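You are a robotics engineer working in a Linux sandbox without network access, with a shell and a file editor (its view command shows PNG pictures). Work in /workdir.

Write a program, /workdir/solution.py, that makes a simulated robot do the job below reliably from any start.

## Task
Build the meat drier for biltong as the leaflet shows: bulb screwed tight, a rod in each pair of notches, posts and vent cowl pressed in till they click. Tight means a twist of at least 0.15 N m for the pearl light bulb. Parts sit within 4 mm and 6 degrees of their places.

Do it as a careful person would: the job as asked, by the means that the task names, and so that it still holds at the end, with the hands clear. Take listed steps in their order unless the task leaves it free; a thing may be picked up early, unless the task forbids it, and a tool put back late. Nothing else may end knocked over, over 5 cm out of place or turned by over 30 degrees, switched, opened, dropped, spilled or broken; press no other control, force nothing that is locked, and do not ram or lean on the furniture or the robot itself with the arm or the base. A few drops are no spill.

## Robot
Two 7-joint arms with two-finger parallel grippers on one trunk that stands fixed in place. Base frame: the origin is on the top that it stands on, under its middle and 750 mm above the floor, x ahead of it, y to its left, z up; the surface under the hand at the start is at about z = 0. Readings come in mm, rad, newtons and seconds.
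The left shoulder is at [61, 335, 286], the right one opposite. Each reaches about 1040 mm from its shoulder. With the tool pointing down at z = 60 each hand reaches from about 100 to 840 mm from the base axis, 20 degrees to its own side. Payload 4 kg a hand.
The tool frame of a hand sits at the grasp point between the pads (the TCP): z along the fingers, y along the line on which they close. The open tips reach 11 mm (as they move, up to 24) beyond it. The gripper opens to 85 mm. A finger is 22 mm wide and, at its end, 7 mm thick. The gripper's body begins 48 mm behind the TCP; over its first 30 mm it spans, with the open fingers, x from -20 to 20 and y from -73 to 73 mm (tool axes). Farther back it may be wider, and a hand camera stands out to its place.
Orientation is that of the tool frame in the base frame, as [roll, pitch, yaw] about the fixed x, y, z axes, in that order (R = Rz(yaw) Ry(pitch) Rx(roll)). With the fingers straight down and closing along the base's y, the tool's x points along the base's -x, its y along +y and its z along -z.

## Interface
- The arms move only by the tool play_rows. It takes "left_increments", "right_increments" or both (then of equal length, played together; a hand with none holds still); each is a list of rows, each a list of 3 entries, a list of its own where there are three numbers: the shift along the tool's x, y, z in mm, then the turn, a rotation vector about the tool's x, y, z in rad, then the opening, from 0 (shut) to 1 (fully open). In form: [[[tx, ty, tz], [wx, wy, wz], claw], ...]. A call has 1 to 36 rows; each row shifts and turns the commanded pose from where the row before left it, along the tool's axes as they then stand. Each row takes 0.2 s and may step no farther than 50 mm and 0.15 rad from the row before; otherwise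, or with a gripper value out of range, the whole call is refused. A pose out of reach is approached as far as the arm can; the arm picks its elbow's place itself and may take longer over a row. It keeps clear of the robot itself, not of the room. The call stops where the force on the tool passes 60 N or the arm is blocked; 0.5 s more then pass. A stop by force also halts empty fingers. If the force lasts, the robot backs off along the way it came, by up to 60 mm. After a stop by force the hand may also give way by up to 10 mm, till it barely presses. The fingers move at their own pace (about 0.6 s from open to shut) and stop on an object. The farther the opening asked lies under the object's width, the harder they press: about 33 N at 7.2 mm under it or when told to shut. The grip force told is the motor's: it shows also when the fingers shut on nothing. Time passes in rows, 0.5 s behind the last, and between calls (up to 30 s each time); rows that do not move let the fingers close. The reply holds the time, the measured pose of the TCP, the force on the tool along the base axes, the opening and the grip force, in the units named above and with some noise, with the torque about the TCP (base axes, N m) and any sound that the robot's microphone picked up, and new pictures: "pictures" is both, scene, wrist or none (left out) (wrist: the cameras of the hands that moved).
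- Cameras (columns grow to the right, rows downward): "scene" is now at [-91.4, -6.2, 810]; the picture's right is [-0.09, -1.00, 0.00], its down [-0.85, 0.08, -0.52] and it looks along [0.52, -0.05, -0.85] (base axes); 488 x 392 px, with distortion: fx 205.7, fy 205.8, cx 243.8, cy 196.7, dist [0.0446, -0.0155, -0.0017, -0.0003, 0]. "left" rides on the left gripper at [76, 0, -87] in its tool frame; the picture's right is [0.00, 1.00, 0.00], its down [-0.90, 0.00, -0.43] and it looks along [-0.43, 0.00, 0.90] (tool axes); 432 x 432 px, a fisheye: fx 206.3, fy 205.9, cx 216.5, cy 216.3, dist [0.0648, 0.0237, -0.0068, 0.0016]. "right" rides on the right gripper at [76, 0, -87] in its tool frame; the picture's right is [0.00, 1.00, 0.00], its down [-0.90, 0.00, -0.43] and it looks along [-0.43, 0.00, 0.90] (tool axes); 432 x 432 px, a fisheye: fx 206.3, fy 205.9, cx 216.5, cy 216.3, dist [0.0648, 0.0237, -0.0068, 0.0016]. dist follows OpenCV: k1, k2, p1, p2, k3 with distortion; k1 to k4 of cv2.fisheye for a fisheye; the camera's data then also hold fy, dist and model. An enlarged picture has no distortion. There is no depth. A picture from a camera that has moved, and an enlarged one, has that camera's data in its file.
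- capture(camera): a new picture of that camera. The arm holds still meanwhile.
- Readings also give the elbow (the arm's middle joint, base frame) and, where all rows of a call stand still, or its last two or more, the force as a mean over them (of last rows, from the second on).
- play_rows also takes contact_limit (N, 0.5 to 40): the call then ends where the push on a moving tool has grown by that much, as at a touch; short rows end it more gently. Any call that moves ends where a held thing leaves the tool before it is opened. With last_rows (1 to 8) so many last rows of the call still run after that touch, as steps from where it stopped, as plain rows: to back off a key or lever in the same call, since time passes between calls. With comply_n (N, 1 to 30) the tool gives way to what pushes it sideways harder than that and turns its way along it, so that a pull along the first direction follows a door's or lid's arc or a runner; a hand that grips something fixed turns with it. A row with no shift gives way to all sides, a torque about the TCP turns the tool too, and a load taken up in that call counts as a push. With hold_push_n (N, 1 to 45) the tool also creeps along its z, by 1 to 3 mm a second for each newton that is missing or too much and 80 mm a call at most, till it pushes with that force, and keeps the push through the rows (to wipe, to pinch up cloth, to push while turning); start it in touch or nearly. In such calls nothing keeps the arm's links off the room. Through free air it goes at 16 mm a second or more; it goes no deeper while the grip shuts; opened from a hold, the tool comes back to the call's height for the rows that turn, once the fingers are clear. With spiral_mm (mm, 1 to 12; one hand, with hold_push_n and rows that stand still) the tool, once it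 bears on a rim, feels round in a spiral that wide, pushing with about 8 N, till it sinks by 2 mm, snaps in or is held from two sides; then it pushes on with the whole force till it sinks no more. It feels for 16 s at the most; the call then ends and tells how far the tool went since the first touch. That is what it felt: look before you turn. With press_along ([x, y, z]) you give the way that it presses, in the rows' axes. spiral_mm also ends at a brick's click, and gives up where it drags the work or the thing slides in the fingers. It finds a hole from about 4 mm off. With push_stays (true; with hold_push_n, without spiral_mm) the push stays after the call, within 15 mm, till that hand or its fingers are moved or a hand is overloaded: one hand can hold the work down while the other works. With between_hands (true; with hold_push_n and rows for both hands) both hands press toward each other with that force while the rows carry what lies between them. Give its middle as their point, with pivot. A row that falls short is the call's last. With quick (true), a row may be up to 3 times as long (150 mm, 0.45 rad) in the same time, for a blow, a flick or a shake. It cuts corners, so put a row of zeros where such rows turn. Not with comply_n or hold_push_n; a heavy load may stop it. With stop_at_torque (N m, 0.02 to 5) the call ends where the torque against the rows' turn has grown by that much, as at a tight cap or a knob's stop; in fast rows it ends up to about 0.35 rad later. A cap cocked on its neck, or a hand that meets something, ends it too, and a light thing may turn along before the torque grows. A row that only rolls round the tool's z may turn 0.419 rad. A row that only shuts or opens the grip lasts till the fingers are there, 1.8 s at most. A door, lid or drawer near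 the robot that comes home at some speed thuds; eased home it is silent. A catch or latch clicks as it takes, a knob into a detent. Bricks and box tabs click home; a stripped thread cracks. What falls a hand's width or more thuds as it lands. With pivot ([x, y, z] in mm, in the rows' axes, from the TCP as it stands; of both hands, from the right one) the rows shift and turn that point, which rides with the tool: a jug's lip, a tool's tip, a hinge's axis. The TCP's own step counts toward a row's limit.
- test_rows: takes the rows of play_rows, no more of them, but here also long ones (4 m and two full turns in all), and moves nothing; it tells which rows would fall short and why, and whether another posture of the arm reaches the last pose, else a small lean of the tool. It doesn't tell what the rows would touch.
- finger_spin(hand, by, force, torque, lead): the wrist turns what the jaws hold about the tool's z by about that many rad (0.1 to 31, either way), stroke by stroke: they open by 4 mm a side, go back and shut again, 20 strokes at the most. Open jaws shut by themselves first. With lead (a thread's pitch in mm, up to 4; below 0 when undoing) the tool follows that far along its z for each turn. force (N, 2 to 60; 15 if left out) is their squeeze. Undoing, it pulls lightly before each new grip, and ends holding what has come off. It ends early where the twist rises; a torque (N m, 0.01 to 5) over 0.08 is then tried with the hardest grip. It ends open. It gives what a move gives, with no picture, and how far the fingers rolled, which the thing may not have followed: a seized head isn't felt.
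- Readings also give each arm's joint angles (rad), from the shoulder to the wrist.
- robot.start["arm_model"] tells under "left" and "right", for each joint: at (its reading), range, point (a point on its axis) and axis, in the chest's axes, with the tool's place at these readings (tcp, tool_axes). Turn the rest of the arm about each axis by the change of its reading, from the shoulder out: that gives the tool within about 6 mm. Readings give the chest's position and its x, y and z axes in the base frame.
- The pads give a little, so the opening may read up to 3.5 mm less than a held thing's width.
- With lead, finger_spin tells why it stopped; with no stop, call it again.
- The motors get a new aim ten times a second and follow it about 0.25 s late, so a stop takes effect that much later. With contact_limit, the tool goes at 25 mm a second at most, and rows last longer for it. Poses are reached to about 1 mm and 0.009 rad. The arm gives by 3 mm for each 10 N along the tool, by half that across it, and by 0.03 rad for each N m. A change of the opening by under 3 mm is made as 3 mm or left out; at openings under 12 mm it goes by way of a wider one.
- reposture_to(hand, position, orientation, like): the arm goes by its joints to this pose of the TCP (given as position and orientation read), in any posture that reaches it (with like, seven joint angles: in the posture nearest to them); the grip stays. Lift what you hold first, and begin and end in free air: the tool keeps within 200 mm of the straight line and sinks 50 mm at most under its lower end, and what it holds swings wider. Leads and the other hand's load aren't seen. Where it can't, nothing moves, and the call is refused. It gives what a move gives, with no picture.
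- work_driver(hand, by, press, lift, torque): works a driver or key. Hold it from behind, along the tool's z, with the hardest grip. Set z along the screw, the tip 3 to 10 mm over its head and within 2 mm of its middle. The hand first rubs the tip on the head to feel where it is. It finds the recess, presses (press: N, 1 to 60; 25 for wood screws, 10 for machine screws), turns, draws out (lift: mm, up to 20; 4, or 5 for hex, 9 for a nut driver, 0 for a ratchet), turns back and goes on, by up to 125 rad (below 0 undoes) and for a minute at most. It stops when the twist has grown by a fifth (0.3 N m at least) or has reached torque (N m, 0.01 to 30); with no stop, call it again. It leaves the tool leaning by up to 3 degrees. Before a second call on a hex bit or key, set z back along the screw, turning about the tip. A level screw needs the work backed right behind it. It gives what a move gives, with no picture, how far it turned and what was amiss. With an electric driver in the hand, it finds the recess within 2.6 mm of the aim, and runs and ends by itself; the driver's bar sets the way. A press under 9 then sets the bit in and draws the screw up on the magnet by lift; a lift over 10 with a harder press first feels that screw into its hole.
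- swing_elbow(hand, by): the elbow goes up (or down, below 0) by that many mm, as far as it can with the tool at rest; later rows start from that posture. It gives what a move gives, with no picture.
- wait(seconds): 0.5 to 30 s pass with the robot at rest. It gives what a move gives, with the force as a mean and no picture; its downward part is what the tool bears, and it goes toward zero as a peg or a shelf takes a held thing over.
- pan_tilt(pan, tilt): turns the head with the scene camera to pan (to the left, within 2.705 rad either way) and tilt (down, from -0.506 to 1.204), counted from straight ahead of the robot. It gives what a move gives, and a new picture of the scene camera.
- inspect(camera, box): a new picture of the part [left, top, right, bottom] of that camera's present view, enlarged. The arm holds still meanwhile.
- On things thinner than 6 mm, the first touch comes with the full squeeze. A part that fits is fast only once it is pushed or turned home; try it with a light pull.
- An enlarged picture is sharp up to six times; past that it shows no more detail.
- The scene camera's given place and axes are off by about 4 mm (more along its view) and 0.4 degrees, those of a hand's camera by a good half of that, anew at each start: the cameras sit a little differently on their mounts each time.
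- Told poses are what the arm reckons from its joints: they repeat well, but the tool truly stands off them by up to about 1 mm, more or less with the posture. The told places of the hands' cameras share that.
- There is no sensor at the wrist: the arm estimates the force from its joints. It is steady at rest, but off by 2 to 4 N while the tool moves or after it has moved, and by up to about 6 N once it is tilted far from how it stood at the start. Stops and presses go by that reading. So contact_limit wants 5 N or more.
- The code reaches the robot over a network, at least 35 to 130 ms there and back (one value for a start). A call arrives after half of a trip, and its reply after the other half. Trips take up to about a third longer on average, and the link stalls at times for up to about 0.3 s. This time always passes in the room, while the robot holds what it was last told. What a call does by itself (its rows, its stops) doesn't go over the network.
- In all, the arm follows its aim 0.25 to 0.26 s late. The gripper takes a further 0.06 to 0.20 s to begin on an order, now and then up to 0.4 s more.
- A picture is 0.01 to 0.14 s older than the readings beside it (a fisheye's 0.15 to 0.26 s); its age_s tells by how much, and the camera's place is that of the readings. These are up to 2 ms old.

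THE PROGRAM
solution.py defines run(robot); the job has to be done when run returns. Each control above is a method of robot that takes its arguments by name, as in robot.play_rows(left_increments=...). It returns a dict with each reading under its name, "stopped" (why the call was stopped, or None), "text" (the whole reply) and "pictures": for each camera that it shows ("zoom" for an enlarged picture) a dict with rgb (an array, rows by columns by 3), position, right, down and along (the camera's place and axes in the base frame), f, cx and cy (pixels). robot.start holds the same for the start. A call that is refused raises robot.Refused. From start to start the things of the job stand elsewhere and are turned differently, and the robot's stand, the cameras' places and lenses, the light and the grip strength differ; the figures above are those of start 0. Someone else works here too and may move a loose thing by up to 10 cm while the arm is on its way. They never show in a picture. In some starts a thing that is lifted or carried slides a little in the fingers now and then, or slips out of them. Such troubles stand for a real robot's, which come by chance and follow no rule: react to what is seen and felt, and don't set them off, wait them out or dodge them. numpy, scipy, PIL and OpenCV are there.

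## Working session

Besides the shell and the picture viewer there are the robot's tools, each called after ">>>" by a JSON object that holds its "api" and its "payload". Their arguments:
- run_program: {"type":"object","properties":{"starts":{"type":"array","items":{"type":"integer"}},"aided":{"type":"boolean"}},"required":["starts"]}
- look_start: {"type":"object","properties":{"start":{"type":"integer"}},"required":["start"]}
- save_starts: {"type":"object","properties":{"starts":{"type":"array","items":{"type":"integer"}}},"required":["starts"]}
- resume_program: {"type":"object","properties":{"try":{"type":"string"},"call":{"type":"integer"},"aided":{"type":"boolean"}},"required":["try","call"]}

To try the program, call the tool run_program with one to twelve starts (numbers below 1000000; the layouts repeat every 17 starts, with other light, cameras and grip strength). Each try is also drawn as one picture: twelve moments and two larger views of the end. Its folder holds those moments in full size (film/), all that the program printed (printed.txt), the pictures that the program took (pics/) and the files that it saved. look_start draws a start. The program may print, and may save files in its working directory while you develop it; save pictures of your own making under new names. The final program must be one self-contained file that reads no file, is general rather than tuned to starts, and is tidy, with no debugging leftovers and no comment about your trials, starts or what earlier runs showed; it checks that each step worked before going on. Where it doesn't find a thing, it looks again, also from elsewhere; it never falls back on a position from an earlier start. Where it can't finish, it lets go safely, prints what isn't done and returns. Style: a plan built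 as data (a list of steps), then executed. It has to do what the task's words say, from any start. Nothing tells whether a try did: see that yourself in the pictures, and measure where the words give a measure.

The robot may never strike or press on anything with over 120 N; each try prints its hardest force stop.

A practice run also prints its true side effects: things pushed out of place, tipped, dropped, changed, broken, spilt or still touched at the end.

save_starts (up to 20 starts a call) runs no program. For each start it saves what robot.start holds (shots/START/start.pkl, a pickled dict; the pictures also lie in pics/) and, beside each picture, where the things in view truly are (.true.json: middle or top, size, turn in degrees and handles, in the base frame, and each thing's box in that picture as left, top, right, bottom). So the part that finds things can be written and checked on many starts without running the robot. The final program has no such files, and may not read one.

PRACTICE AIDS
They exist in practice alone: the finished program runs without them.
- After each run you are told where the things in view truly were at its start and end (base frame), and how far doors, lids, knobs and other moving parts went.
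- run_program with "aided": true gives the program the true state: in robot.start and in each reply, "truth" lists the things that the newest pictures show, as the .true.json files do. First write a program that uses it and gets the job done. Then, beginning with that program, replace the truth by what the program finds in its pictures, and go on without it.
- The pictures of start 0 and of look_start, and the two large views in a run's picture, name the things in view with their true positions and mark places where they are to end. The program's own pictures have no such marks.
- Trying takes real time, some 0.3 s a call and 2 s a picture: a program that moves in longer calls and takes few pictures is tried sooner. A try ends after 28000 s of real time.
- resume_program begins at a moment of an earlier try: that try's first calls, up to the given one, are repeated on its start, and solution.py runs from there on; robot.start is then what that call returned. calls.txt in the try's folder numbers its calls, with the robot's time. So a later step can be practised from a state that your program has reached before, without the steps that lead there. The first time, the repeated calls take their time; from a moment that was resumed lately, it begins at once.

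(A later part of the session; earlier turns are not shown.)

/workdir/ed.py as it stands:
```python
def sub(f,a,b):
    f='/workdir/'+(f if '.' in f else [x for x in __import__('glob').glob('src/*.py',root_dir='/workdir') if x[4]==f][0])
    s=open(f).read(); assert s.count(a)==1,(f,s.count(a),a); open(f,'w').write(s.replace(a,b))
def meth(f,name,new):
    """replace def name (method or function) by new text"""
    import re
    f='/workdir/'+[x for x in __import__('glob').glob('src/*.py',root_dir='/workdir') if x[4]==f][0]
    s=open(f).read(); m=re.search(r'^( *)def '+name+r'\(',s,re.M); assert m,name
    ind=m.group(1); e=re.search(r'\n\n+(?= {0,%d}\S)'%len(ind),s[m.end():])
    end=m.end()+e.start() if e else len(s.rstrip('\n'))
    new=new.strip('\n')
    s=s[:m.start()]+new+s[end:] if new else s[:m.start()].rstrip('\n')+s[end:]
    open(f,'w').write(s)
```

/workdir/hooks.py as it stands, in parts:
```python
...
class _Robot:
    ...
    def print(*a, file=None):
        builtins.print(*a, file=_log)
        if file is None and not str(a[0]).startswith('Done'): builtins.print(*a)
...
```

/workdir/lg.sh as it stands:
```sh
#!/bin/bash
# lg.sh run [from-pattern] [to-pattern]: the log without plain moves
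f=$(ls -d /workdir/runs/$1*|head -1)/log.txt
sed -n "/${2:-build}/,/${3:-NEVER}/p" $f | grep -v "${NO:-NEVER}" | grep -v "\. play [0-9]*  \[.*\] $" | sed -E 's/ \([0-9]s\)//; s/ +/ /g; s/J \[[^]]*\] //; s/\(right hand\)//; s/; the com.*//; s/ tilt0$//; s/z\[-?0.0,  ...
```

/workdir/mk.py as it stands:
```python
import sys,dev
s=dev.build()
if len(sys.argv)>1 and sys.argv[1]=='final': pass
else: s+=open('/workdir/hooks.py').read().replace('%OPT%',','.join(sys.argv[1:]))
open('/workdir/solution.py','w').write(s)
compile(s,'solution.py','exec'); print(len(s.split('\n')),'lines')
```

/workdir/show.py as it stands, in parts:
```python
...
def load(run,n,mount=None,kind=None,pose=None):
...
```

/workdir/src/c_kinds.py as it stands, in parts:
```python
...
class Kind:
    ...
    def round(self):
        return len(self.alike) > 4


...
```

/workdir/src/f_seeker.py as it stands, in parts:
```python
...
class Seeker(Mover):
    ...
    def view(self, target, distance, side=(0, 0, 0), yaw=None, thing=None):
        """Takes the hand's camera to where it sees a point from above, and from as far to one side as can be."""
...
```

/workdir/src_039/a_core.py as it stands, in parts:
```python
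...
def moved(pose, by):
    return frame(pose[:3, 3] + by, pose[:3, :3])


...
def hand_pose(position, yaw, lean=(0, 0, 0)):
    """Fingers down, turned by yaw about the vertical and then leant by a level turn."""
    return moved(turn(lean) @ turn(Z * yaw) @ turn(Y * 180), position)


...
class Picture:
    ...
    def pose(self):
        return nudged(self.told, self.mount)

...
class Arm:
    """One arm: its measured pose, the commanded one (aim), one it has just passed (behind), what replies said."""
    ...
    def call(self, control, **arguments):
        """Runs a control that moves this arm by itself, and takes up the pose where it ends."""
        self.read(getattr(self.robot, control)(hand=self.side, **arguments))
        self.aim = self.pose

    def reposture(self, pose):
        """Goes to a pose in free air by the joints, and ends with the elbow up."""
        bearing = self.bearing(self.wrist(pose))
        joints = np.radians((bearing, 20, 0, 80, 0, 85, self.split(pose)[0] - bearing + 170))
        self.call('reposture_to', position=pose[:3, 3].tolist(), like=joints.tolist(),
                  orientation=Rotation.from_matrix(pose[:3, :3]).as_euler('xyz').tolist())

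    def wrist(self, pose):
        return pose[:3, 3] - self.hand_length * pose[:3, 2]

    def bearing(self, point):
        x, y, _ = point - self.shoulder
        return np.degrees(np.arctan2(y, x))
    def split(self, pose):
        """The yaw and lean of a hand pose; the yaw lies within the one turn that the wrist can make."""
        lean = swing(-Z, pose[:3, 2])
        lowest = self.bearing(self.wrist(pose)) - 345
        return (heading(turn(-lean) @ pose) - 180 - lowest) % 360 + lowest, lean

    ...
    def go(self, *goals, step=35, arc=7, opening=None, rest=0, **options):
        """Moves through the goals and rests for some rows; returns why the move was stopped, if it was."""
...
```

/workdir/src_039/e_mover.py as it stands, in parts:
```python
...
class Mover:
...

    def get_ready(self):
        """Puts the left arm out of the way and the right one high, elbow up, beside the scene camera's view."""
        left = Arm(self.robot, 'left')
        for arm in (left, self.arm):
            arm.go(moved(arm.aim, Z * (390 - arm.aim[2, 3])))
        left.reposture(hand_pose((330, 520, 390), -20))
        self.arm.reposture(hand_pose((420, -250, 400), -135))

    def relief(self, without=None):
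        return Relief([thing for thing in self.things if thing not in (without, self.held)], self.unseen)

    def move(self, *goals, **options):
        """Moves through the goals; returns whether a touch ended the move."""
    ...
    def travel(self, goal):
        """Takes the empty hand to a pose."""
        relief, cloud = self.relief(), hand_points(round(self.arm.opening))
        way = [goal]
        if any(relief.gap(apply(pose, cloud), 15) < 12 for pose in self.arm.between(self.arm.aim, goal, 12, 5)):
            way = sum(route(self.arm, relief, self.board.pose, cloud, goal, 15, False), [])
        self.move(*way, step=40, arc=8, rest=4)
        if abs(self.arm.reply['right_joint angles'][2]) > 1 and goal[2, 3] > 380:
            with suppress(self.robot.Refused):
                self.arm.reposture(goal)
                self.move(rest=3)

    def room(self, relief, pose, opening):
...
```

>>> {"api": "run_program", "payload": {"starts": [103,105,108,109,110,111,112,113], "aided": true}}

```text
start 103: the program ran to its end; ended at 1245 s after 611 calls; force stops 0; side effects: none; picture: runs/047_start103/film.png
truly, at the start (base frame, mm): bulb guard middle [598.0, -371.0, 59.0], turned 135.0 degrees; end panel middle [285.0, 19.0, 111.0], turned 135.0 degrees; clear side pane middle [203.0, 101.0, 111.0], turned 135.0 degrees; end panel middle [246.0, 58.0, 111.0], turned 135.0 degrees; clear side pane middle [161.0, 143.0, 111.0], turned 135.0 degrees; hanging rod middle [527.0, -52.0, 28.0], turned 135.0 degrees; hanging rod middle [557.0, -22.0, 28.0], turned 135.0 degrees; hanging rod middle [587.0, 7.0, 28.0], turned 135.0 degrees; drier lid middle [752.0, -273.0, 29.0], turned -47.0 degrees; pearl light bulb middle [582.0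, -287.0, 31.0], turned 22.0 degrees; corner post middle [410.0, 156.0, 121.0], turned 135.0 degrees; corner post middle [370.0, 195.0, 121.0], turned 135.0 degrees; corner post middle [331.0, 235.0, 121.0], turned 135.0 degrees; corner post middle [291.0, 274.0, 121.0], turned 135.0 degrees; vent cowl middle [668.0, -442.0, 28.0], turned 135.0 degrees; meat drier leaflet middle [430.0, -483.0, 133.0], turned 130.0 degrees
truly, at the end (base frame, mm): bulb guard middle [439.0, -143.0, 87.0], turned 140.0 degrees; end panel middle [376.0, -77.0, 139.0], turned 135.0 degrees; clear side pane middle [397.0, -184.0, 139.0], turned -135.0 degrees; end panel middle [503.0, -205.0, 139.0], turned 135.0 degrees; clear side pane middle [481.0, -99.0, 139.0], turned -135.0 degrees; hanging rod middle [463.0, -119.0, 218.0], turned 135.0 degrees; hanging rod middle [441.0, -141.0, 218.0], turned 135.0 degrees; hanging rod middle [419.0, -164.0, 218.0], turned 135.0 degrees; drier lid middle [440.0, -142.0, 248.0], turned -45.0 degrees; pearl light bulb middle [439.0, -142.0, 83.0], turned -60.0 degrees; corner post middle [545.0, -163.0, 131.0], turned 135.0 degrees; corner post middle [460.0, -248.0, 131.0], turned 135.0 degrees; corner post middle [418.0, -36.0, 131.0], turned 135.0 degrees; corner post middle [333.0, -120.0, 131.0], turned 135.0 degrees; vent cowl middle [440.0, -142.0, 270.0], turned 135.0 degrees; meat drier leaflet middle [430.0, -483.0, 133.0], turned 130.0 degrees
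real 1114s cpu 179s calls 610 pics 262 mem 287

start 105: the program ran to its end; ended at 1370 s after 670 calls; force stops 0; side effects: none; picture: runs/047_start105/film.png
truly, at the start (base frame, mm): bulb guard middle [659.0, -379.0, 59.0], turned -135.0 degrees; end panel middle [285.0, 19.0, 111.0], turned 135.0 degrees; clear side pane middle [203.0, 101.0, 111.0], turned 135.0 degrees; end panel middle [246.0, 58.0, 111.0], turned 135.0 degrees; clear side pane middle [161.0, 143.0, 111.0], turned 135.0 degrees; hanging rod middle [527.0, -52.0, 28.0], turned 135.0 degrees; hanging rod middle [557.0, -22.0, 28.0], turned 135.0 degrees; hanging rod middle [587.0, 7.0, 28.0], turned 135.0 degrees; drier lid middle [780.0, -245.0, 29.0], turned -57.0 degrees; pearl light bulb middle [305.0, -260.0, 19.0], turned -146.0 degrees; corner post middle [410.0, 156.0, 121.0], turned 135.0 degrees; corner post middle [370.0, 195.0, 121.0], turned 135.0 degrees; corner post middle [331.0, 235.0, 121.0], turned 135.0 degrees; corner post middle [291.0, 274.0, 121.0], turned 135.0 degrees; vent cowl middle [698.0, -464.0, 28.0], turned 55.0 degrees; meat drier leaflet middle [471.0, -463.0, 133.0], turned 135.0 degrees
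truly, at the end (base frame, mm): bulb guard middle [441.0, -142.0, 87.0], turned -138.0 degrees; end panel middle [379.0, -77.0, 139.0], turned 134.0 degrees; clear side pane middle [398.0, -183.0, 139.0], turned -136.0 degrees; end panel middle [504.0, -206.0, 139.0], turned 134.0 degrees; clear side pane middle [485.0, -101.0, 139.0], turned -136.0 degrees; hanging rod middle [465.0, -119.0, 218.0], turned 134.0 degrees; hanging rod middle [443.0, -142.0, 218.0], turned 134.0 degrees; hanging rod middle [418.0, -164.0, 218.0], turned 134.0 degrees; drier lid middle [442.0, -142.0, 248.0], turned -46.0 degrees; pearl light bulb middle [441.0, -142.0, 83.0], turned -107.0 degrees; corner post middle [546.0, -165.0, 131.0], turned 134.0 degrees; corner post middle [460.0, -248.0, 131.0], turned 134.0 degrees; corner post middle [421.0, -36.0, 131.0], turned 134.0 degrees; corner post middle [335.0, -119.0, 131.0], turned 134.0 degrees; vent cowl middle [442.0, -142.0, 270.0], turned 53.0 degrees; drier base middle [441.0, -142.0, 40.0], turned 134.0 degrees
screw in the bulb: the bulb does not show where it was
set the lid on the posts: the lid does not show where it was
real 1189s cpu 198s calls 670 pics 290 mem 288

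start 108: the program ran to its end; ended at 1249 s after 616 calls; force stops 0; side effects: none; picture: runs/047_start108/film.png
truly, at the start (base frame, mm): bulb guard middle [608.0, -393.0, 59.0], turned -54.0 degrees; end panel middle [285.0, 19.0, 111.0], turned 135.0 degrees; clear side pane middle [203.0, 101.0, 111.0], turned 135.0 degrees; end panel middle [246.0, 58.0, 111.0], turned 135.0 degrees; clear side pane middle [161.0, 143.0, 111.0], turned 135.0 degrees; hanging rod middle [527.0, -52.0, 28.0], turned 135.0 degrees; hanging rod middle [557.0, -22.0, 28.0], turned 135.0 degrees; hanging rod middle [587.0, 7.0, 28.0], turned 135.0 degrees; drier lid middle [732.0, -272.0, 29.0], turned 135.0 degrees; pearl light bulb middle [552.0, -276.0, 31.0], turned -62.0 degrees; corner post middle [410.0, 156.0, 121.0], turned 135.0 degrees; corner post middle [370.0, 195.0, 121.0], turned 135.0 degrees; corner post middle [331.0, 235.0, 121.0], turned 135.0 degrees; corner post middle [291.0, 274.0, 121.0], turned 135.0 degrees; vent cowl middle [702.0, -463.0, 28.0], turned 49.0 degrees; meat drier leaflet middle [433.0, -447.0, 133.0], turned 135.0 degrees
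truly, at the end (base frame, mm): bulb guard middle [439.0, -141.0, 87.0], turned -55.0 degrees; end panel middle [376.0, -76.0, 139.0], turned 135.0 degrees; clear side pane middle [396.0, -182.0, 139.0], turned 45.0 degrees; end panel middle [503.0, -204.0, 139.0], turned 135.0 degrees; clear side pane middle [481.0, -97.0, 139.0], turned -135.0 degrees; hanging rod middle [462.0, -118.0, 218.0], turned 135.0 degrees; hanging rod middle [440.0, -140.0, 218.0], turned 135.0 degrees; hanging rod middle [418.0, -163.0, 218.0], turned 135.0 degrees; drier lid middle [438.0, -140.0, 248.0], turned 135.0 degrees; pearl light bulb middle [439.0, -141.0, 83.0], turned -81.0 degrees; corner post middle [545.0, -162.0, 131.0], turned 135.0 degrees; corner post middle [460.0, -247.0, 131.0], turned 135.0 degrees; corner post middle [417.0, -34.0, 131.0], turned 135.0 degrees; corner post middle [332.0, -119.0, 131.0], turned 135.0 degrees; vent cowl middle [438.0, -140.0, 270.0], turned 51.0 degrees; meat drier leaflet middle [433.0, -447.0, 133.0], turned 135.0 degrees
real 1112s cpu 188s calls 615 pics 274 mem 287

start 109: the program ran to its end; ended at 3 s after 4 calls; force stops 0; side effects: none; picture: runs/047_start109/film.png
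truly, at the start (base frame, mm): bulb guard middle [614.0, -359.0, 59.0], turned -66.0 degrees; end panel middle [285.0, 19.0, 111.0], turned 135.0 degrees; clear side pane middle [203.0, 101.0, 111.0], turned 135.0 degrees; end panel middle [246.0, 58.0, 111.0], turned 135.0 degrees; clear side pane middle [161.0, 143.0, 111.0], turned 135.0 degrees; hanging rod middle [527.0, -52.0, 28.0], turned 135.0 degrees; hanging rod middle [557.0, -23.0, 28.0], turned 135.0 degrees; hanging rod middle [587.0, 7.0, 28.0], turned 135.0 degrees; drier lid middle [732.0, -272.0, 29.0], turned 135.0 degrees; pearl light bulb middle [527.0, -315.0, 47.0], turned 135.0 degrees; corner post middle [410.0, 156.0, 121.0], turned 135.0 degrees; corner post middle [371.0, 195.0, 121.0], turned 135.0 degrees; corner post middle [331.0, 235.0, 121.0], turned 135.0 degrees; corner post middle [291.0, 274.0, 121.0], turned 135.0 degrees; vent cowl middle [691.0, -465.0, 28.0], turned -1.0 degrees; drier board middle [484.0, -95.0, 18.0], turned 135.0 degrees
truly, at the end (base frame, mm): bulb guard middle [614.0, -359.0, 59.0], turned -66.0 degrees; end panel middle [285.0, 19.0, 111.0], turned 135.0 degrees; clear side pane middle [203.0, 101.0, 111.0], turned 135.0 degrees; end panel middle [246.0, 58.0, 111.0], turned 135.0 degrees; clear side pane middle [161.0, 143.0, 111.0], turned 135.0 degrees; hanging rod middle [527.0, -52.0, 28.0], turned 135.0 degrees; hanging rod middle [557.0, -23.0, 28.0], turned 135.0 degrees; hanging rod middle [587.0, 7.0, 28.0], turned 135.0 degrees; drier lid middle [732.0, -272.0, 29.0], turned 135.0 degrees; pearl light bulb middle [527.0, -315.0, 47.0], turned 135.0 degrees; corner post middle [410.0, 156.0, 121.0], turned 135.0 degrees; corner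 post middle [371.0, 195.0, 121.0], turned 135.0 degrees; corner post middle [331.0, 235.0, 121.0], turned 135.0 degrees; corner post middle [291.0, 274.0, 121.0], turned 135.0 degrees; vent cowl middle [691.0, -465.0, 28.0], turned -1.0 degrees; meat drier leaflet middle [424.0, -454.0, 133.0], turned 133.0 degrees
Traceback (most recent call last):
  File "solution.py", line 1899, in new
    try: return old(s, *a)
                ~~~^^^^^^^
  File "solution.py", line 945, in get_ready
    left.reposture(hand_pose((330, 520, 390), -20))
    ~~~~~~~~~~~~~~^^^^^^^^^^^^^^^^^^^^^^^^^^^^^^^^^
  File "solution.py", line 234, in reposture
    self.call('reposture_to', position=pose[:3, 3].tolist(), like=joints.tolist(),
    ~~~~~~~~~^^^^^^^^^^^^^^^^^^^^^^^^^^^^^^^^^^^^^^^^^^^^^^^^^^^^^^^^^^^^^^^^^^^^^
  File "solution.py", line 227, in call
    self.read(getattr(self.robot, control)(hand=self.side, **arguments))
              ~~~~~~~~~~~~~~~~~~~~~~~~~~~~^^^^^^^^^^^^^^^^^^^^^^^^^^^^^
  File "solution.py", line 1755, in f
    r = getattr(s.r, n)(**k); _S['calls'] += 1; _S['t'] = r.get('t', _S['t'])
Refused: it found no way there; nothing moved

Stopped, because it found no way there; nothing moved. Not done: screw in the bulb; set the guard over the bulb; press in post 1; press in post 2; press in post 3; press in post 4; slide in end panel 1; slide in end panel 2; slide in clear pane 1; slide in clear pane 2; lay rod 1 in its notches; lay rod 2 in its notches; lay rod 3 in its notches; set the lid on the posts; press in the vent cowl
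real 1s cpu 0s calls 3 pics 0 mem 102

start 110: the program ran to its end; ended at 1239 s after 615 calls; force stops 0; side effects: none; picture: runs/047_start110/film.png
truly, at the start (base frame, mm): bulb guard middle [615.0, -345.0, 59.0], turned -153.0 degrees; end panel middle [285.0, 19.0, 111.0], turned 135.0 degrees; clear side pane middle [203.0, 101.0, 111.0], turned 135.0 degrees; end panel middle [246.0, 58.0, 111.0], turned 135.0 degrees; clear side pane middle [161.0, 143.0, 111.0], turned 135.0 degrees; hanging rod middle [527.0, -52.0, 28.0], turned 135.0 degrees; hanging rod middle [557.0, -23.0, 28.0], turned 135.0 degrees; hanging rod middle [587.0, 7.0, 28.0], turned 135.0 degrees; drier lid middle [732.0, -272.0, 29.0], turned 135.0 degrees; pearl light bulb middle [563.0, -292.0, 31.0], turned 79.0 degrees; corner post middle [410.0, 156.0, 121.0], turned 135.0 degrees; corner post middle [371.0, 195.0, 121.0], turned 135.0 degrees; corner post middle [331.0, 235.0, 121.0], turned 135.0 degrees; corner post middle [291.0, 274.0, 121.0], turned 135.0 degrees; vent cowl middle [713.0, -435.0, 28.0], turned 123.0 degrees; drier base middle [438.0, -141.0, 40.0], turned 135.0 degrees
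truly, at the end (base frame, mm): bulb guard middle [439.0, -141.0, 87.0], turned -160.0 degrees; end panel middle [376.0, -77.0, 139.0], turned 135.0 degrees; clear side pane middle [396.0, -183.0, 139.0], turned 45.0 degrees; end panel middle [503.0, -205.0, 139.0], turned 135.0 degrees; clear side pane middle [481.0, -98.0, 139.0], turned 45.0 degrees; hanging rod middle [460.0, -117.0, 218.0], turned 135.0 degrees; hanging rod middle [440.0, -140.0, 218.0], turned 135.0 degrees; hanging rod middle [417.0, -163.0, 218.0], turned 135.0 degrees; drier lid middle [439.0, -141.0, 248.0], turned 135.0 degrees; pearl light bulb middle [438.0, -141.0, 83.0], turned -58.0 degrees; corner post middle [545.0, -162.0, 131.0], turned 135.0 degrees; corner post middle [460.0, -247.0, 131.0], turned 135.0 degrees; corner post middle [417.0, -35.0, 131.0], turned 135.0 degrees; corner post middle [332.0, -120.0, 131.0], turned 135.0 degrees; vent cowl middle [439.0, -141.0, 270.0], turned 121.0 degrees; drier base middle [438.0, -141.0, 40.0], turned 135.0 degrees
real 1107s cpu 182s calls 615 pics 275 mem 288

start 111: the program ran to its end; ended at 1232 s after 618 calls; force stops 0; side effects: none; picture: runs/047_start111/film.png
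truly, at the start (base frame, mm): bulb guard middle [598.0, -371.0, 59.0], turned 135.0 degrees; end panel middle [285.0, 19.0, 111.0], turned 135.0 degrees; clear side pane middle [203.0, 101.0, 111.0], turned 135.0 degrees; end panel middle [246.0, 58.0, 111.0], turned 135.0 degrees; clear side pane middle [161.0, 143.0, 111.0], turned 135.0 degrees; hanging rod middle [527.0, -52.0, 28.0], turned 135.0 degrees; hanging rod middle [557.0, -22.0, 28.0], turned 135.0 degrees; hanging rod middle [587.0, 7.0, 28.0], turned 135.0 degrees; drier lid middle [778.0, -281.0, 29.0], turned 32.0 degrees; pearl light bulb middle [578.0, -262.0, 31.0], turned 31.0 degrees; corner post middle [410.0, 156.0, 121.0], turned 135.0 degrees; corner post middle [370.0, 195.0, 121.0], turned 135.0 degrees; corner post middle [331.0, 235.0, 121.0], turned 135.0 degrees; corner post middle [291.0, 274.0, 121.0], turned 135.0 degrees; vent cowl middle [668.0, -442.0, 28.0], turned 135.0 degrees; meat drier leaflet middle [443.0, -448.0, 133.0], turned 134.0 degrees
truly, at the end (base frame, mm): bulb guard middle [438.0, -141.0, 87.0], turned 130.0 degrees; end panel middle [375.0, -77.0, 139.0], turned 135.0 degrees; clear side pane middle [396.0, -183.0, 139.0], turned 45.0 degrees; end panel middle [503.0, -203.0, 139.0], turned 135.0 degrees; clear side pane middle [482.0, -99.0, 139.0], turned 45.0 degrees; hanging rod middle [460.0, -117.0, 218.0], turned 135.0 degrees; hanging rod middle [440.0, -140.0, 218.0], turned 135.0 degrees; hanging rod middle [416.0, -163.0, 218.0], turned 135.0 degrees; drier lid middle [438.0, -141.0, 248.0], turned -45.0 degrees; pearl light bulb middle [439.0, -141.0, 83.0], turned -45.0 degrees; corner post middle [545.0, -162.0, 131.0], turned 135.0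 degrees; corner post middle [460.0, -247.0, 131.0], turned 135.0 degrees; corner post middle [417.0, -35.0, 131.0], turned 135.0 degrees; corner post middle [332.0, -120.0, 131.0], turned 135.0 degrees; vent cowl middle [438.0, -141.0, 270.0], turned 141.0 degrees; drier base middle [439.0, -141.0, 40.0], turned 135.0 degrees
set the lid on the posts: the lid does not show where it was
real 1113s cpu 185s calls 618 pics 273 mem 289

start 112: the program ran to its end; ended at 1294 s after 644 calls; force stops 0; side effects: none; picture: runs/047_start112/film.png
truly, at the start (base frame, mm): bulb guard middle [569.0, -293.0, 59.0], turned -34.0 degrees; end panel middle [285.0, 19.0, 111.0], turned 135.0 degrees; clear side pane middle [203.0, 101.0, 111.0], turned 135.0 degrees; end panel middle [246.0, 58.0, 111.0], turned 135.0 degrees; clear side pane middle [161.0, 143.0, 111.0], turned 135.0 degrees; hanging rod middle [527.0, -52.0, 28.0], turned 135.0 degrees; hanging rod middle [557.0, -22.0, 28.0], turned 135.0 degrees; hanging rod middle [587.0, 7.0, 28.0], turned 135.0 degrees; drier lid middle [732.0, -272.0, 29.0], turned 135.0 degrees; pearl light bulb middle [732.0, -487.0, 24.0], turned 83.0 degrees; corner post middle [410.0, 156.0, 121.0], turned 135.0 degrees; corner post middle [370.0, 195.0, 121.0], turned 135.0 degrees; corner post middle [331.0, 235.0, 121.0], turned 135.0 degrees; corner post middle [291.0, 274.0, 121.0], turned 135.0 degrees; vent cowl middle [636.0, -372.0, 28.0], turned -19.0 degrees; meat drier leaflet middle [454.0, -465.0, 133.0], turned 131.0 degrees
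truly, at the end (base frame, mm): bulb guard middle [438.0, -141.0, 87.0], turned -35.0 degrees; end panel middle [374.0, -76.0, 139.0], turned 135.0 degrees; clear side pane middle [395.0, -183.0, 139.0], turned 45.0 degrees; end panel middle [502.0, -203.0, 139.0], turned 136.0 degrees; clear side pane middle [481.0, -98.0, 139.0], turned 45.0 degrees; hanging rod middle [460.0, -117.0, 218.0], turned 135.0 degrees; hanging rod middle [439.0, -139.0, 218.0], turned 135.0 degrees; hanging rod middle [417.0, -163.0, 218.0], turned 135.0 degrees; drier lid middle [438.0, -141.0, 248.0], turned 135.0 degrees; pearl light bulb middle [438.0, -141.0, 83.0], turned 150.0 degrees; corner post middle [544.0, -162.0, 131.0], turned 135.0 degrees; corner post middle [460.0, -247.0, 131.0], turned 135.0 degrees; corner post middle [416.0, -35.0, 131.0], turned 135.0 degrees; corner post middle [332.0, -120.0, 131.0], turned 136.0 degrees; vent cowl middle [438.0, -141.0, 270.0], turned -28.0 degrees; drier base middle [438.0, -141.0, 40.0], turned 135.0 degrees
press in the vent cowl: the cowl slipped out of the fingers
real 1136s cpu 187s calls 644 pics 278 mem 289

start 113: the program ran to its end; ended at 1218 s after 607 calls; force stops 0; side effects: none; picture: runs/047_start113/film.png
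truly, at the start (base frame, mm): bulb guard middle [637.0, -183.0, 59.0], turned 49.0 degrees; end panel middle [285.0, 19.0, 111.0], turned 135.0 degrees; clear side pane middle [203.0, 101.0, 111.0], turned 135.0 degrees; end panel middle [246.0, 58.0, 111.0], turned 135.0 degrees; clear side pane middle [161.0, 143.0, 111.0], turned 135.0 degrees; hanging rod middle [527.0, -52.0, 28.0], turned 135.0 degrees; hanging rod middle [557.0, -22.0, 28.0], turned 135.0 degrees; hanging rod middle [587.0, 7.0, 28.0], turned 135.0 degrees; drier lid middle [784.0, -295.0, 29.0], turned -32.0 degrees; pearl light bulb middle [547.0, -277.0, 31.0], turned 18.0 degrees; corner post middle [410.0, 156.0, 121.0], turned 135.0 degrees; corner post middle [370.0, 195.0, 121.0], turned 135.0 degrees; corner post middle [331.0, 235.0, 121.0], turned 135.0 degrees; corner post middle [291.0, 274.0, 121.0], turned 135.0 degrees; vent cowl middle [679.0, -465.0, 28.0], turned -158.0 degrees; drier base middle [438.0, -141.0, 40.0], turned 135.0 degrees
truly, at the end (base frame, mm): bulb guard middle [438.0, -140.0, 87.0], turned 50.0 degrees; end panel middle [377.0, -75.0, 139.0], turned 134.0 degrees; clear side pane middle [395.0, -181.0, 139.0], turned -136.0 degrees; end panel middle [501.0, -205.0, 139.0], turned 134.0 degrees; clear side pane middle [482.0, -99.0, 139.0], turned -136.0 degrees; hanging rod middle [462.0, -119.0, 218.0], turned 134.0 degrees; hanging rod middle [439.0, -139.0, 218.0], turned 134.0 degrees; hanging rod middle [416.0, -161.0, 218.0], turned 134.0 degrees; drier lid middle [438.0, -140.0, 248.0], turned -46.0 degrees; pearl light bulb middle [438.0, -141.0, 83.0], turned -42.0 degrees; corner post middle [544.0, -164.0, 131.0], turned 134.0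 degrees; corner post middle [457.0, -247.0, 131.0], turned 134.0 degrees; corner post middle [420.0, -34.0, 131.0], turned 134.0 degrees; corner post middle [333.0, -117.0, 131.0], turned 133.0 degrees; vent cowl middle [438.0, -140.0, 270.0], turned -159.0 degrees; drier base middle [438.0, -141.0, 40.0], turned 134.0 degrees
real 1102s cpu 183s calls 606 pics 264 mem 287
```

```bash
cd /workdir; python3 rep.py 047
```

```text
047_start103 done 15 8:E[1,1,4]
047_start105 done 15 0:"the bulb does not show where it was",repick | 5:reach | 8:slid,E[0,3,-7],slid,again | 12:reach | 13:MOVED lid,"the lid does not show where it was",seek,repick
047_start108 done 15 0:slid | 6:slid | 12:reach
047_start109 done 0 -1:"Traceback (most recent call last):","  File "solution.py", line 1899, in new","return old(s, *a)","                ~~~^^^^^^^","  File "solution.py", line 945, in get_ready","    left.reposture(hand_pose((330, 520, 390), -20))","    ~~~~~~~~~~~~~~^^^^^^^^^^^^^^^^^^^^^^^^^^^^^^^^^","  File "solution.py", line 234, in reposture","    self.call('reposture_to', position=pose[:3, 3].tolist(),","    ~~~~~~~~~^^^^^^^^^^^^^^^^^^^^^^^^^^^^^^^^^^^^^^^^^^^^^^^","              orientation=Rotation.from_matrix(pose[:3, :3])","              ^^^^^^^^^^^^^^^^^^^^^^^^^^^^^^^^^^^^^^^^^^^^^^","  File "soluti
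047_start110 done 15 9:touch,slid
047_start111 done 15 4:E[3,1,0] | 13:MOVED lid,"the lid does not show where it was",repick
047_start112 done 15 0:aside,repick | 9:slid,E[1,1,-8] | 14:thud,"the cowl slipped out of the fingers",repick
047_start113 done 15 5:reach
```

```bash
cd /workdir; cat runs/047_start109/log.txt | head -8 | cut -c1-220; ls runs/047_start109; cat runs/047_start109/calls.txt | cut -c1-300; ls shots | wc -l; python3 - <<'E'
import pickle,glob,numpy as np
np.set_printoptions(precision=2,suppress=True,linewidth=200)
for f in sorted(glob.glob('shots/*/start.pkl'),key=lambda f:int(f.split('/')[1]))[:60]:
    s=pickle.load(open(f,'rb'))
    print(f.split('/')[1],np.array(s['left_position']).round(),np.array(s['left_joint angles']),np.array(s['right_position']).round(),np.array(s['right_joint angles']))
E
```

```text
   1    1.2  . play 0  [-37.8 170.3 370.4] w85.2 F [0, 0, 0] J [-0.8, 0.3, -1.4, 1.6, 0.3, 1.5, 2.6] 
   2    1.9  . play 1  [-37.8 170.7 390.5] w85.2 F [1, 1, -1] J [-0.8, 0.3, -1.4, 1.5, 0.3, 1.6, 2.6] 
Traceback (most recent call last):
  File "solution.py", line 1899, in new
    try: return old(s, *a)
                ~~~^^^^^^^
  File "solution.py", line 945, in get_ready
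    left.reposture(hand_pose((330, 520, 390), -20))
calls.txt
film
film.png
log.txt
pics
printed.txt
solution.py
1 1.2 s play_rows
2 1.9 s play_rows
3 3.0 s play_rows
17
0 [446. 111. 313.] [ 0.12  0.39 -0.59  1.42  0.22  1.39  2.43] [ 468. -277.  289.] [-0.67  0.57 -1.3   1.58  0.56  1.42  2.46]
1 [369.  73. 334.] [ 0.55  0.23 -0.19  1.51  0.04  1.41  2.41] [ 377. -263.  369.] [ 2.11 -0.52  1.27  1.66  0.5   1.64  2.3 ]
2 [537.  83. 335.] [ 0.3   0.59 -0.37  1.    0.2   1.59  2.53] [ 362. -283.  366.] [ 1.99 -0.53  1.19  1.71  0.49  1.64  2.32]
3 [369.  71. 352.] [ 0.45  0.24 -0.32  1.46  0.07  1.46  2.37] [ 398. -230.  361.] [-0.68  0.28 -1.25  1.56  0.26  1.5   2.56]
4 [367.  86. 345.] [ 0.42  0.21 -0.31  1.51  0.07  1.43  2.4 ] [ 512. -361.  317.] [ 0.63  0.51  1.16  1.43 -0.46  1.5  -2.63]
5 [368.  78. 388.] [ 0.65  0.2  -0.04  1.37  0.01  1.57  2.45] [ 324. -714.  288.] [-1.1   0.4  -0.19  1.42  0.07  1.32 -2.24]
6 [366.  86. 365.] [ 0.52  0.19 -0.19  1.46  0.04  1.49  2.44] [ 447. -310.  313.] [-0.85  0.58 -1.48  1.59  0.58  1.5   2.48]
7 [369.  77. 366.] [ 0.45  0.22 -0.3   1.43  0.07  1.5   2.39] [ 470. -272.  317.] [-0.64  0.54 -1.28  1.5   0.52  1.48  2.5 ]
8 [447. 110. 330.] [ 0.2   0.36 -0.46  1.38  0.16  1.44  2.48] [ 332. -176.  385.] [ 0.48 -0.   -0.02  1.61  0.    1.53  2.63]
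9 [370.  72. 341.] [ 0.45  0.24 -0.31  1.49  0.07  1.43  2.38] [ 363. -282.  359.] [ 1.99 -0.54  1.2   1.73  0.5   1.62  2.32]
10 [536.  87. 336.] [ 0.22  0.61 -0.54  1.    0.29  1.6   2.48] [ 518. -302.  283.] [-0.63  0.71 -1.31  1.44  0.68  1.5   2.49]
11 [447. 108. 328.] [ 0.22  0.36 -0.45  1.38  0.16  1.44  2.48] [ 482. -252.  283.] [-0.55  0.57 -1.2   1.54  0.54  1.4   2.45]
12 [537.  80. 344.] [ 0.25  0.61 -0.5   0.96  0.28  1.63  2.49] [ 388. -248.  380.] [-0.87  0.32 -1.49  1.54  0.32  1.57  2.53]
13 [541.  50. 285.] [ 0.35  0.65 -0.38  1.05  0.23  1.48  2.47] [ 400. -226.  376.] [-0.71  0.35 -1.4   1.5   0.35  1.57  2.46]
14 [362. 104. 360.] [ 0.32  0.17 -0.39  1.51  0.07  1.47  2.43] [ 465. -282.  347.] [-0.7   0.55 -1.39  1.44  0.55  1.59  2.49]
15 [366.  88. 332.] [ 0.42  0.21 -0.31  1.55  0.07  1.39  2.4 ] [ 372. -269.  355.] [ 2.07 -0.53  1.25  1.72  0.5   1.6   2.3 ]
16 [539.  72. 312.] [ 0.28  0.62 -0.44  1.03  0.25  1.54  2.48] [ 453. -302.  363.] [-0.8   0.59 -1.54  1.44  0.59  1.67  2.47]
```

View /workdir/runs/047_start109/film.png

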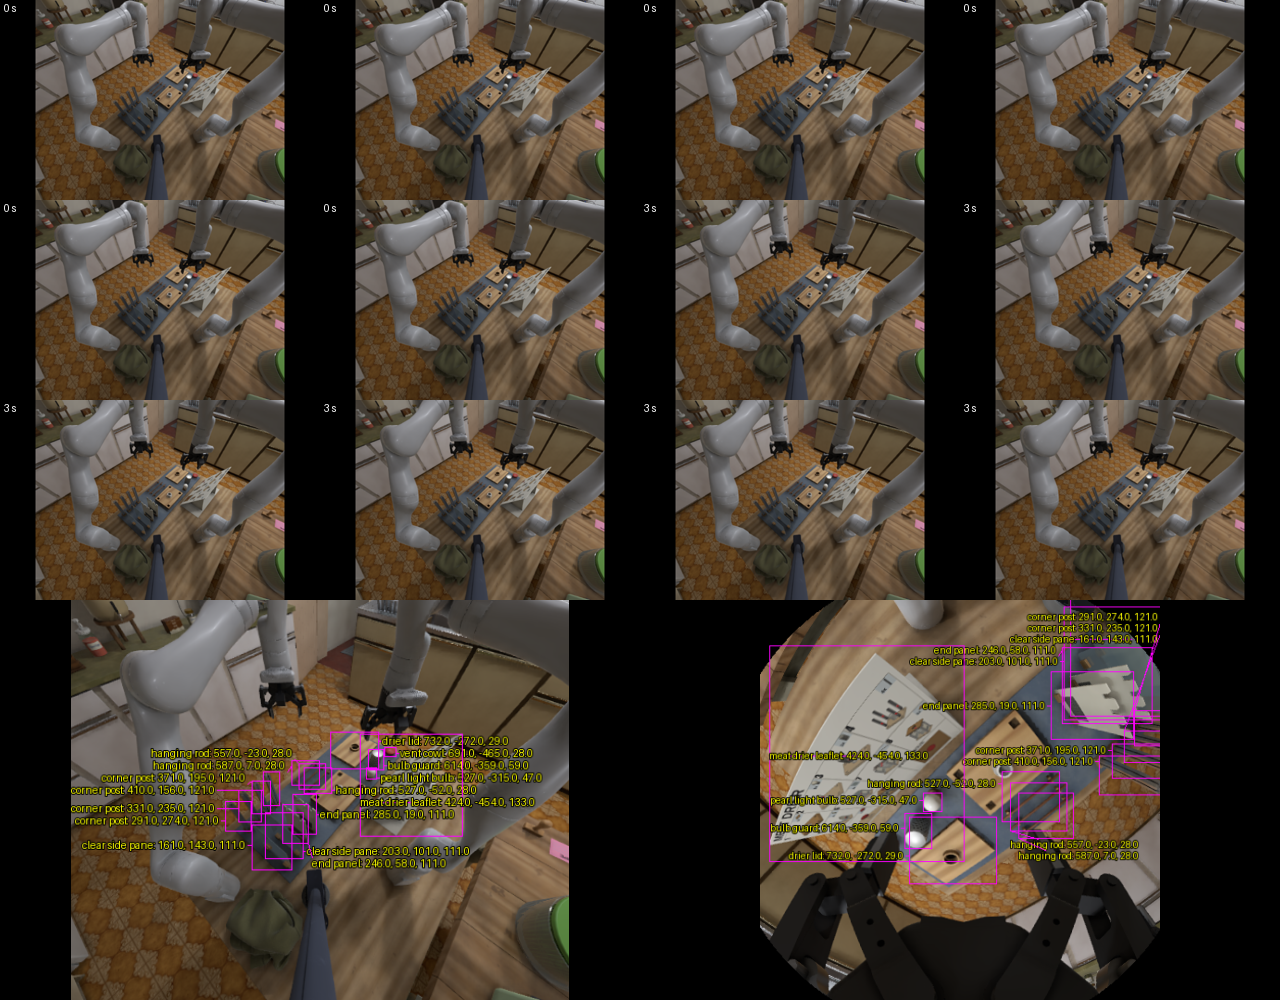

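>>> {"api": "save_starts", "payload": {"starts": [109,126,143,160,177,194,211,228,245,262]}}

```text
shots/109: start.pkl, pics/000_scene.true.json, pics/000_right.true.json, pics/000_left.true.json
shots/126: start.pkl, pics/000_scene.true.json, pics/000_right.true.json, pics/000_left.true.json
shots/143: start.pkl, pics/000_scene.true.json, pics/000_right.true.json, pics/000_left.true.json
shots/160: start.pkl, pics/000_scene.true.json, pics/000_right.true.json, pics/000_left.true.json
shots/177: start.pkl, pics/000_scene.true.json, pics/000_right.true.json, pics/000_left.true.json
shots/194: start.pkl, pics/000_scene.true.json, pics/000_right.true.json, pics/000_left.true.json
shots/211: start.pkl, pics/000_scene.true.json, pics/000_right.true.json, pics/000_left.true.json
shots/228: start.pkl, pics/000_scene.true.json, pics/000_right.true.json, pics/000_left.true.json
shots/245: start.pkl, pics/000_scene.true.json, pics/000_right.true.json, pics/000_left.true.json
shots/262: start.pkl, pics/000_scene.true.json, pics/000_right.true.json, pics/000_left.true.json
```

```bash
cd /workdir; python3 - <<'E'
import pickle,glob,numpy as np
np.set_printoptions(precision=2,suppress=True,linewidth=200)
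for f in sorted(glob.glob('shots/*/start.pkl'),key=lambda f:int(f.split('/')[1]))[17:]:
    s=pickle.load(open(f,'rb'))
    print(f.split('/')[1],np.array(s['left_position']).round(),np.array(s['left_joint angles']),np.array(s['right_position']).round(),np.array(s['right_joint angles']))
s=pickle.load(open('shots/109/start.pkl','rb'))
print(s['arm_model']['left'])
E
```

```text
109 [541.  58. 318.] [ 0.34  0.63 -0.38  0.98  0.22  1.57  2.49] [ 391. -242.  370.] [-0.8   0.28 -1.37  1.56  0.28  1.53  2.57]
126 [369.  78. 366.] [ 0.49  0.21 -0.24  1.43  0.05  1.5   2.4 ] [ 420. -344.  300.] [-1.    0.69 -1.69  1.7   0.69  1.54  2.41]
143 [451.  88. 323.] [ 0.33  0.39 -0.33  1.35  0.12  1.43  2.48] [ 454. -298.  333.] [-0.79  0.56 -1.45  1.51  0.56  1.55  2.49]
160 [456.  56. 389.] [ 0.51  0.42 -0.16  1.06  0.07  1.66  2.49] [ 454. -299.  329.] [-0.79  0.56 -1.44  1.53  0.56  1.54  2.5 ]
177 [440. 136. 308.] [-0.03  0.38 -0.72  1.49  0.25  1.37  2.43] [ 452. -302.  315.] [-0.81  0.57 -1.44  1.57  0.57  1.5   2.49]
194 [538.  74. 317.] [ 0.27  0.62 -0.46  1.02  0.26  1.55  2.48] [ 468. -277.  352.] [-0.68  0.55 -1.38  1.42  0.54  1.6   2.49]
211 [455.  66. 382.] [ 0.44  0.41 -0.25  1.12  0.1   1.63  2.48] [ 458. -293.  368.] [-0.75  0.58 -1.5   1.4   0.58  1.67  2.47]
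228 [368.  79. 337.] [ 0.47  0.22 -0.27  1.52  0.06  1.41  2.4 ] [ 493. -299.  309.] [-0.7   0.73 -1.49  1.45  0.72  1.6   2.4 ]
245 [453.  77. 365.] [ 0.37  0.39 -0.32  1.2   0.12  1.57  2.47] [ 396. -234.  355.] [ 2.25 -0.49  1.43  1.64  0.48  1.57  2.3 ]
262 [363.  99. 383.] [ 0.4   0.17 -0.31  1.43  0.05  1.54  2.44] [ 359. -288.  366.] [ 1.96 -0.54  1.17  1.72  0.49  1.64  2.33]
{'at': [0.33964, 0.63129, -0.37839, 0.97529, 0.22009, 1.5694, 2.49093], 'range': [[-3.05433, 3.05433], [-2.19911, 2.19911], [-3.05433, 3.05433], [0.03491, 2.53073], [-3.05433, 3.05433], [-2.04204, 2.04204], [-3.05433, 3.05433]], 'point': [[60.0, 330.0, -128.3], [61.8, 335.1, 0.0], [181.0, 299.7, 169.9], [294.3, 253.4, 341.1], [456.4, 122.2, 342.2], [540.6, 58.0, 342.1], [540.6, 57.8, 174.6]], 'axis': [[0.0, 0.0, -1.0], [0.3331, 0.9429, 0.0], [0.5565, -0.1966, 0.8073], [0.5907, 0.7769, -0.218], [0.7958, -0.6055, -0.0013], [0.6055, 0.7958, 0.0004], [0.0003, 0.0002, -1.0]], 'slides': [False, False, False, False, False, False, False], 'tcp': [540.6, 57.9, 32.6], 'tool_axes': [[-1.0, -0.0003, -0.0003], [-0.0003, 1.0, 0.0002], [0.0003, 0.0002, -1.0]]}
```

```bash
cd /workdir; python3 - <<'E'
from ed import *
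meth('a','reposture','''
    def reposture(self, pose):
        """Goes to a pose in free air by the joints, and ends with the elbow up; returns whether there was a way."""
        bearing = self.bearing(self.wrist(pose))
        joints = np.radians((bearing, 20, 0, 80, 0, 85, self.split(pose)[0] - bearing + 170))
        try:
            self.call('reposture_to', position=pose[:3, 3].tolist(), like=joints.tolist(),
                      orientation=Rotation.from_matrix(pose[:3, :3]).as_euler('xyz').tolist())
        except self.robot.Refused:
            return False
        return True
''')
meth('e','get_ready','''
    def get_ready(self):
        """Puts the left arm out of the way and the right one high, elbow up, beside the scene camera's view."""
        left = Arm(self.robot, 'left')
        for arm in (left, self.arm):
            arm.go(moved(arm.aim, Z * (390 - arm.aim[2, 3])))
        for arm, goal in ((left, hand_pose((330, 520, 390), -20)), (self.arm, hand_pose((420, -250, 400), -135))):
            for start in (goal, moved(goal, 100 * X), moved(goal, -100 * X), goal):
                if arm.reposture(goal):
                    break
                arm.go(start, rest=1)
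''')
sub('e','''        if abs(self.arm.reply['right_joint angles'][2]) > 1 and goal[2, 3] > 380:
            with suppress(self.robot.Refused):
                self.arm.reposture(goal)
                self.move(rest=3)
''','''        if abs(self.arm.reply['right_joint angles'][2]) > 1 and goal[2, 3] > 380 and self.arm.reposture(goal):
            self.move(rest=3)
''')
E
NO="fit #\|pane_depth" ./lg.sh 047_start105 "= 8 " "= 9 " | head -50;  NO="pane_depth" ./lg.sh 047_start112 "= 9 " "= 10 " | grep -B7 -A3 SLID | head -40
```

```text
361 > build ==================== 8 slide in clear pane 1 real 768s
363 . repo 0 [422. 186.5 410.9] w17.9 F [3, 0, 0] 
367 < choose [0.6, 0.0, 0.0, 1.0]
367 > pick 
371 . play 2 {'cl': 20} [331.9 61. 247. ] w17.9 F [1, 1, 1] 
374 . play 12 {'cl': 10} [332.7 60.2 177.4] w17.9 F [1, 0, 2] 
375 > bring 
376 . play 3 {'cl': 10} [333.1 60.2 205.1] w2.9 F [0, 0, -1] 
380 < look_at_grip check_grip grip [ -0.4 0.1 165.2] [ 0.2 -0. 0.1] ERR[-1.2 0.6 -0.1] tilt2
381 . play 18 {'cl': 10} [152.5 173.6 215.2] w2.9 F [1, 0, -3] 
385 < look_at_grip check_grip grip [ 0.2 0.3 165.7] [0.2 0.2 0.2] ERR[-1.1 -0.7 -0.5] tilt2
386 . play 33 {'cl': 10} [ 5.4 163.3 217.8] w2.9 F [2, 0, -2] 
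390 < look_at_grip check_grip grip [ -2.9 0.7 163. ] [ 0.2 -0.5 0.2] ERR[-0.3 -0.2 1.8]
391 . play 4 {'cl': 10} [ -2.1 160.4 214. ] w2.9 F [2, 1, -1] 
395 < look_at_grip check_grip grip [ -2. 0.4 164.2] [ 0.2 -0.3 0.2] ERR[-0.2 -0.1 0.8]
401 < look_at_grip check_grip grip [ -1.7 0.2 163.4] [ 0.3 -0.2 0.1] ERR[0.1 0.4 1.5] tilt5
402 > insert 
408 < look_at_grip check_grip SLID grip [ -2.2 -1.4 171.9] [ 0. -0.7 -0.1] ERR[ 0.3 2.6 -6.7]
409 . play 2 {'cl': 20} [ -2.5 124.5 419.8] w2.9 F [1, 0, -2] 
411 . play 9 {'cl': 7} [ -1.9 123.8 402.9] w2.9 F [1, -1, 0] stopped in row 9 : TOUCH
421 < look_at_grip check_grip SLID grip [ -3. 0.3 161.9] [ 0.2 -0.9 0.2] ERR[0. 0.3 3.3] tilt1
422 . play 2 {'cl': 20} [ -1.7 126.1 409.2] w2.9 F [0, 1, 0] 
425 < line_up again
426 . play 9 {'cl': 7} [ -2.4 125.6 383.5] w2.9 F [2, 0, 0] 
427 . play 21 {'cl': 15} [ -0.9 125.4 217.8] w2.9 F [1, 1, 2] 
428 . play 10 {'cl': 9} [ -0.6 125.1 206. ] w2.9 F [0, 2, 2] stopped in row 7 : TOUCH
429 . play 4 {'hold_push_n': 10, 'press_along': [-0.020998456534033823, -0.0004072565823612928, 0.9997794251560013]} [ -0.1 124.9 205.6] w2.9 F [-3, 1
429 < insert height 3.6
429 > release 
435 < standing 0.3
435 < build DONE slide in clear pane 1 miss [0.2 0.2 0.3] tilt 0.3 (19s)
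Done: slide in clear pane 1
435 > build ==================== 9 slide in clear pane 2 real 872s
456 < fit #362 PANE q0.53 [ 5.1 5.3 236.5] z[-0.01, 0.0, 1.0] h-0.0 ERR[ 4.1 0.5 -10.5]
456 < fit #363 PANE q0.53 [ 5.4 6.6 240.1] z[-0.03, -0.01, 1.0] h0.2 ERR[ 2.2 1.2 -6.9]
456 < fit #364 PANE q0.53 [ 5.7 5.4 237.2] z[-0.01, -0.0, 1.0] h-0.0 ERR[ 4.4 0.6 -9.8]
456 < fit #365 PANE q0.35 [-37.5 4.3 254.9] z[0.28, 0.01, 0.96] h0.2 ERR[-9.8 0.4 3.8]
456 < fit #366 PANE q0.39 [-152.1 4.4 269.7] z[0.63, -0.0, 0.78] h-0.3 ERR[-90.1 -0.6 0.5]
456 < fit #367 PANE q0.33 [ 25.4 4.7 224.5] z[-0.49, -0.0, 0.87] h0.2 ERR[-23.1 -0.4 -34.9]
456 < fit #368 PANE q0.38 [-139.9 5.6 271.4] z[0.51, -0.01, 0.86] h-0.1 ERR[-90. 0.1 10.6]
456 < look_at_grip check_grip SLID grip [ -1.3 0.5 172.2] [-0.1 -0.7 -0.2] ERR[ 1.4 0.8 -7.6]
457 . play 2 {'cl': 20} [ 1.4 5.8 419.6] w2.9 F [0, 0, -2] 
460 . play 9 {'cl': 7} [ 1.7 5.8 393.5] w2.9 F [1, 2, 0] 
461 . play 21 {'cl': 15} [ 1.9 5.6 227.8] w2.9 F [1, 0, 0] 
```

```bash
cd /workdir; python3 mk.py "drop=(0,None)" "on='pane end panel'"
```

```text
1936 lines
```

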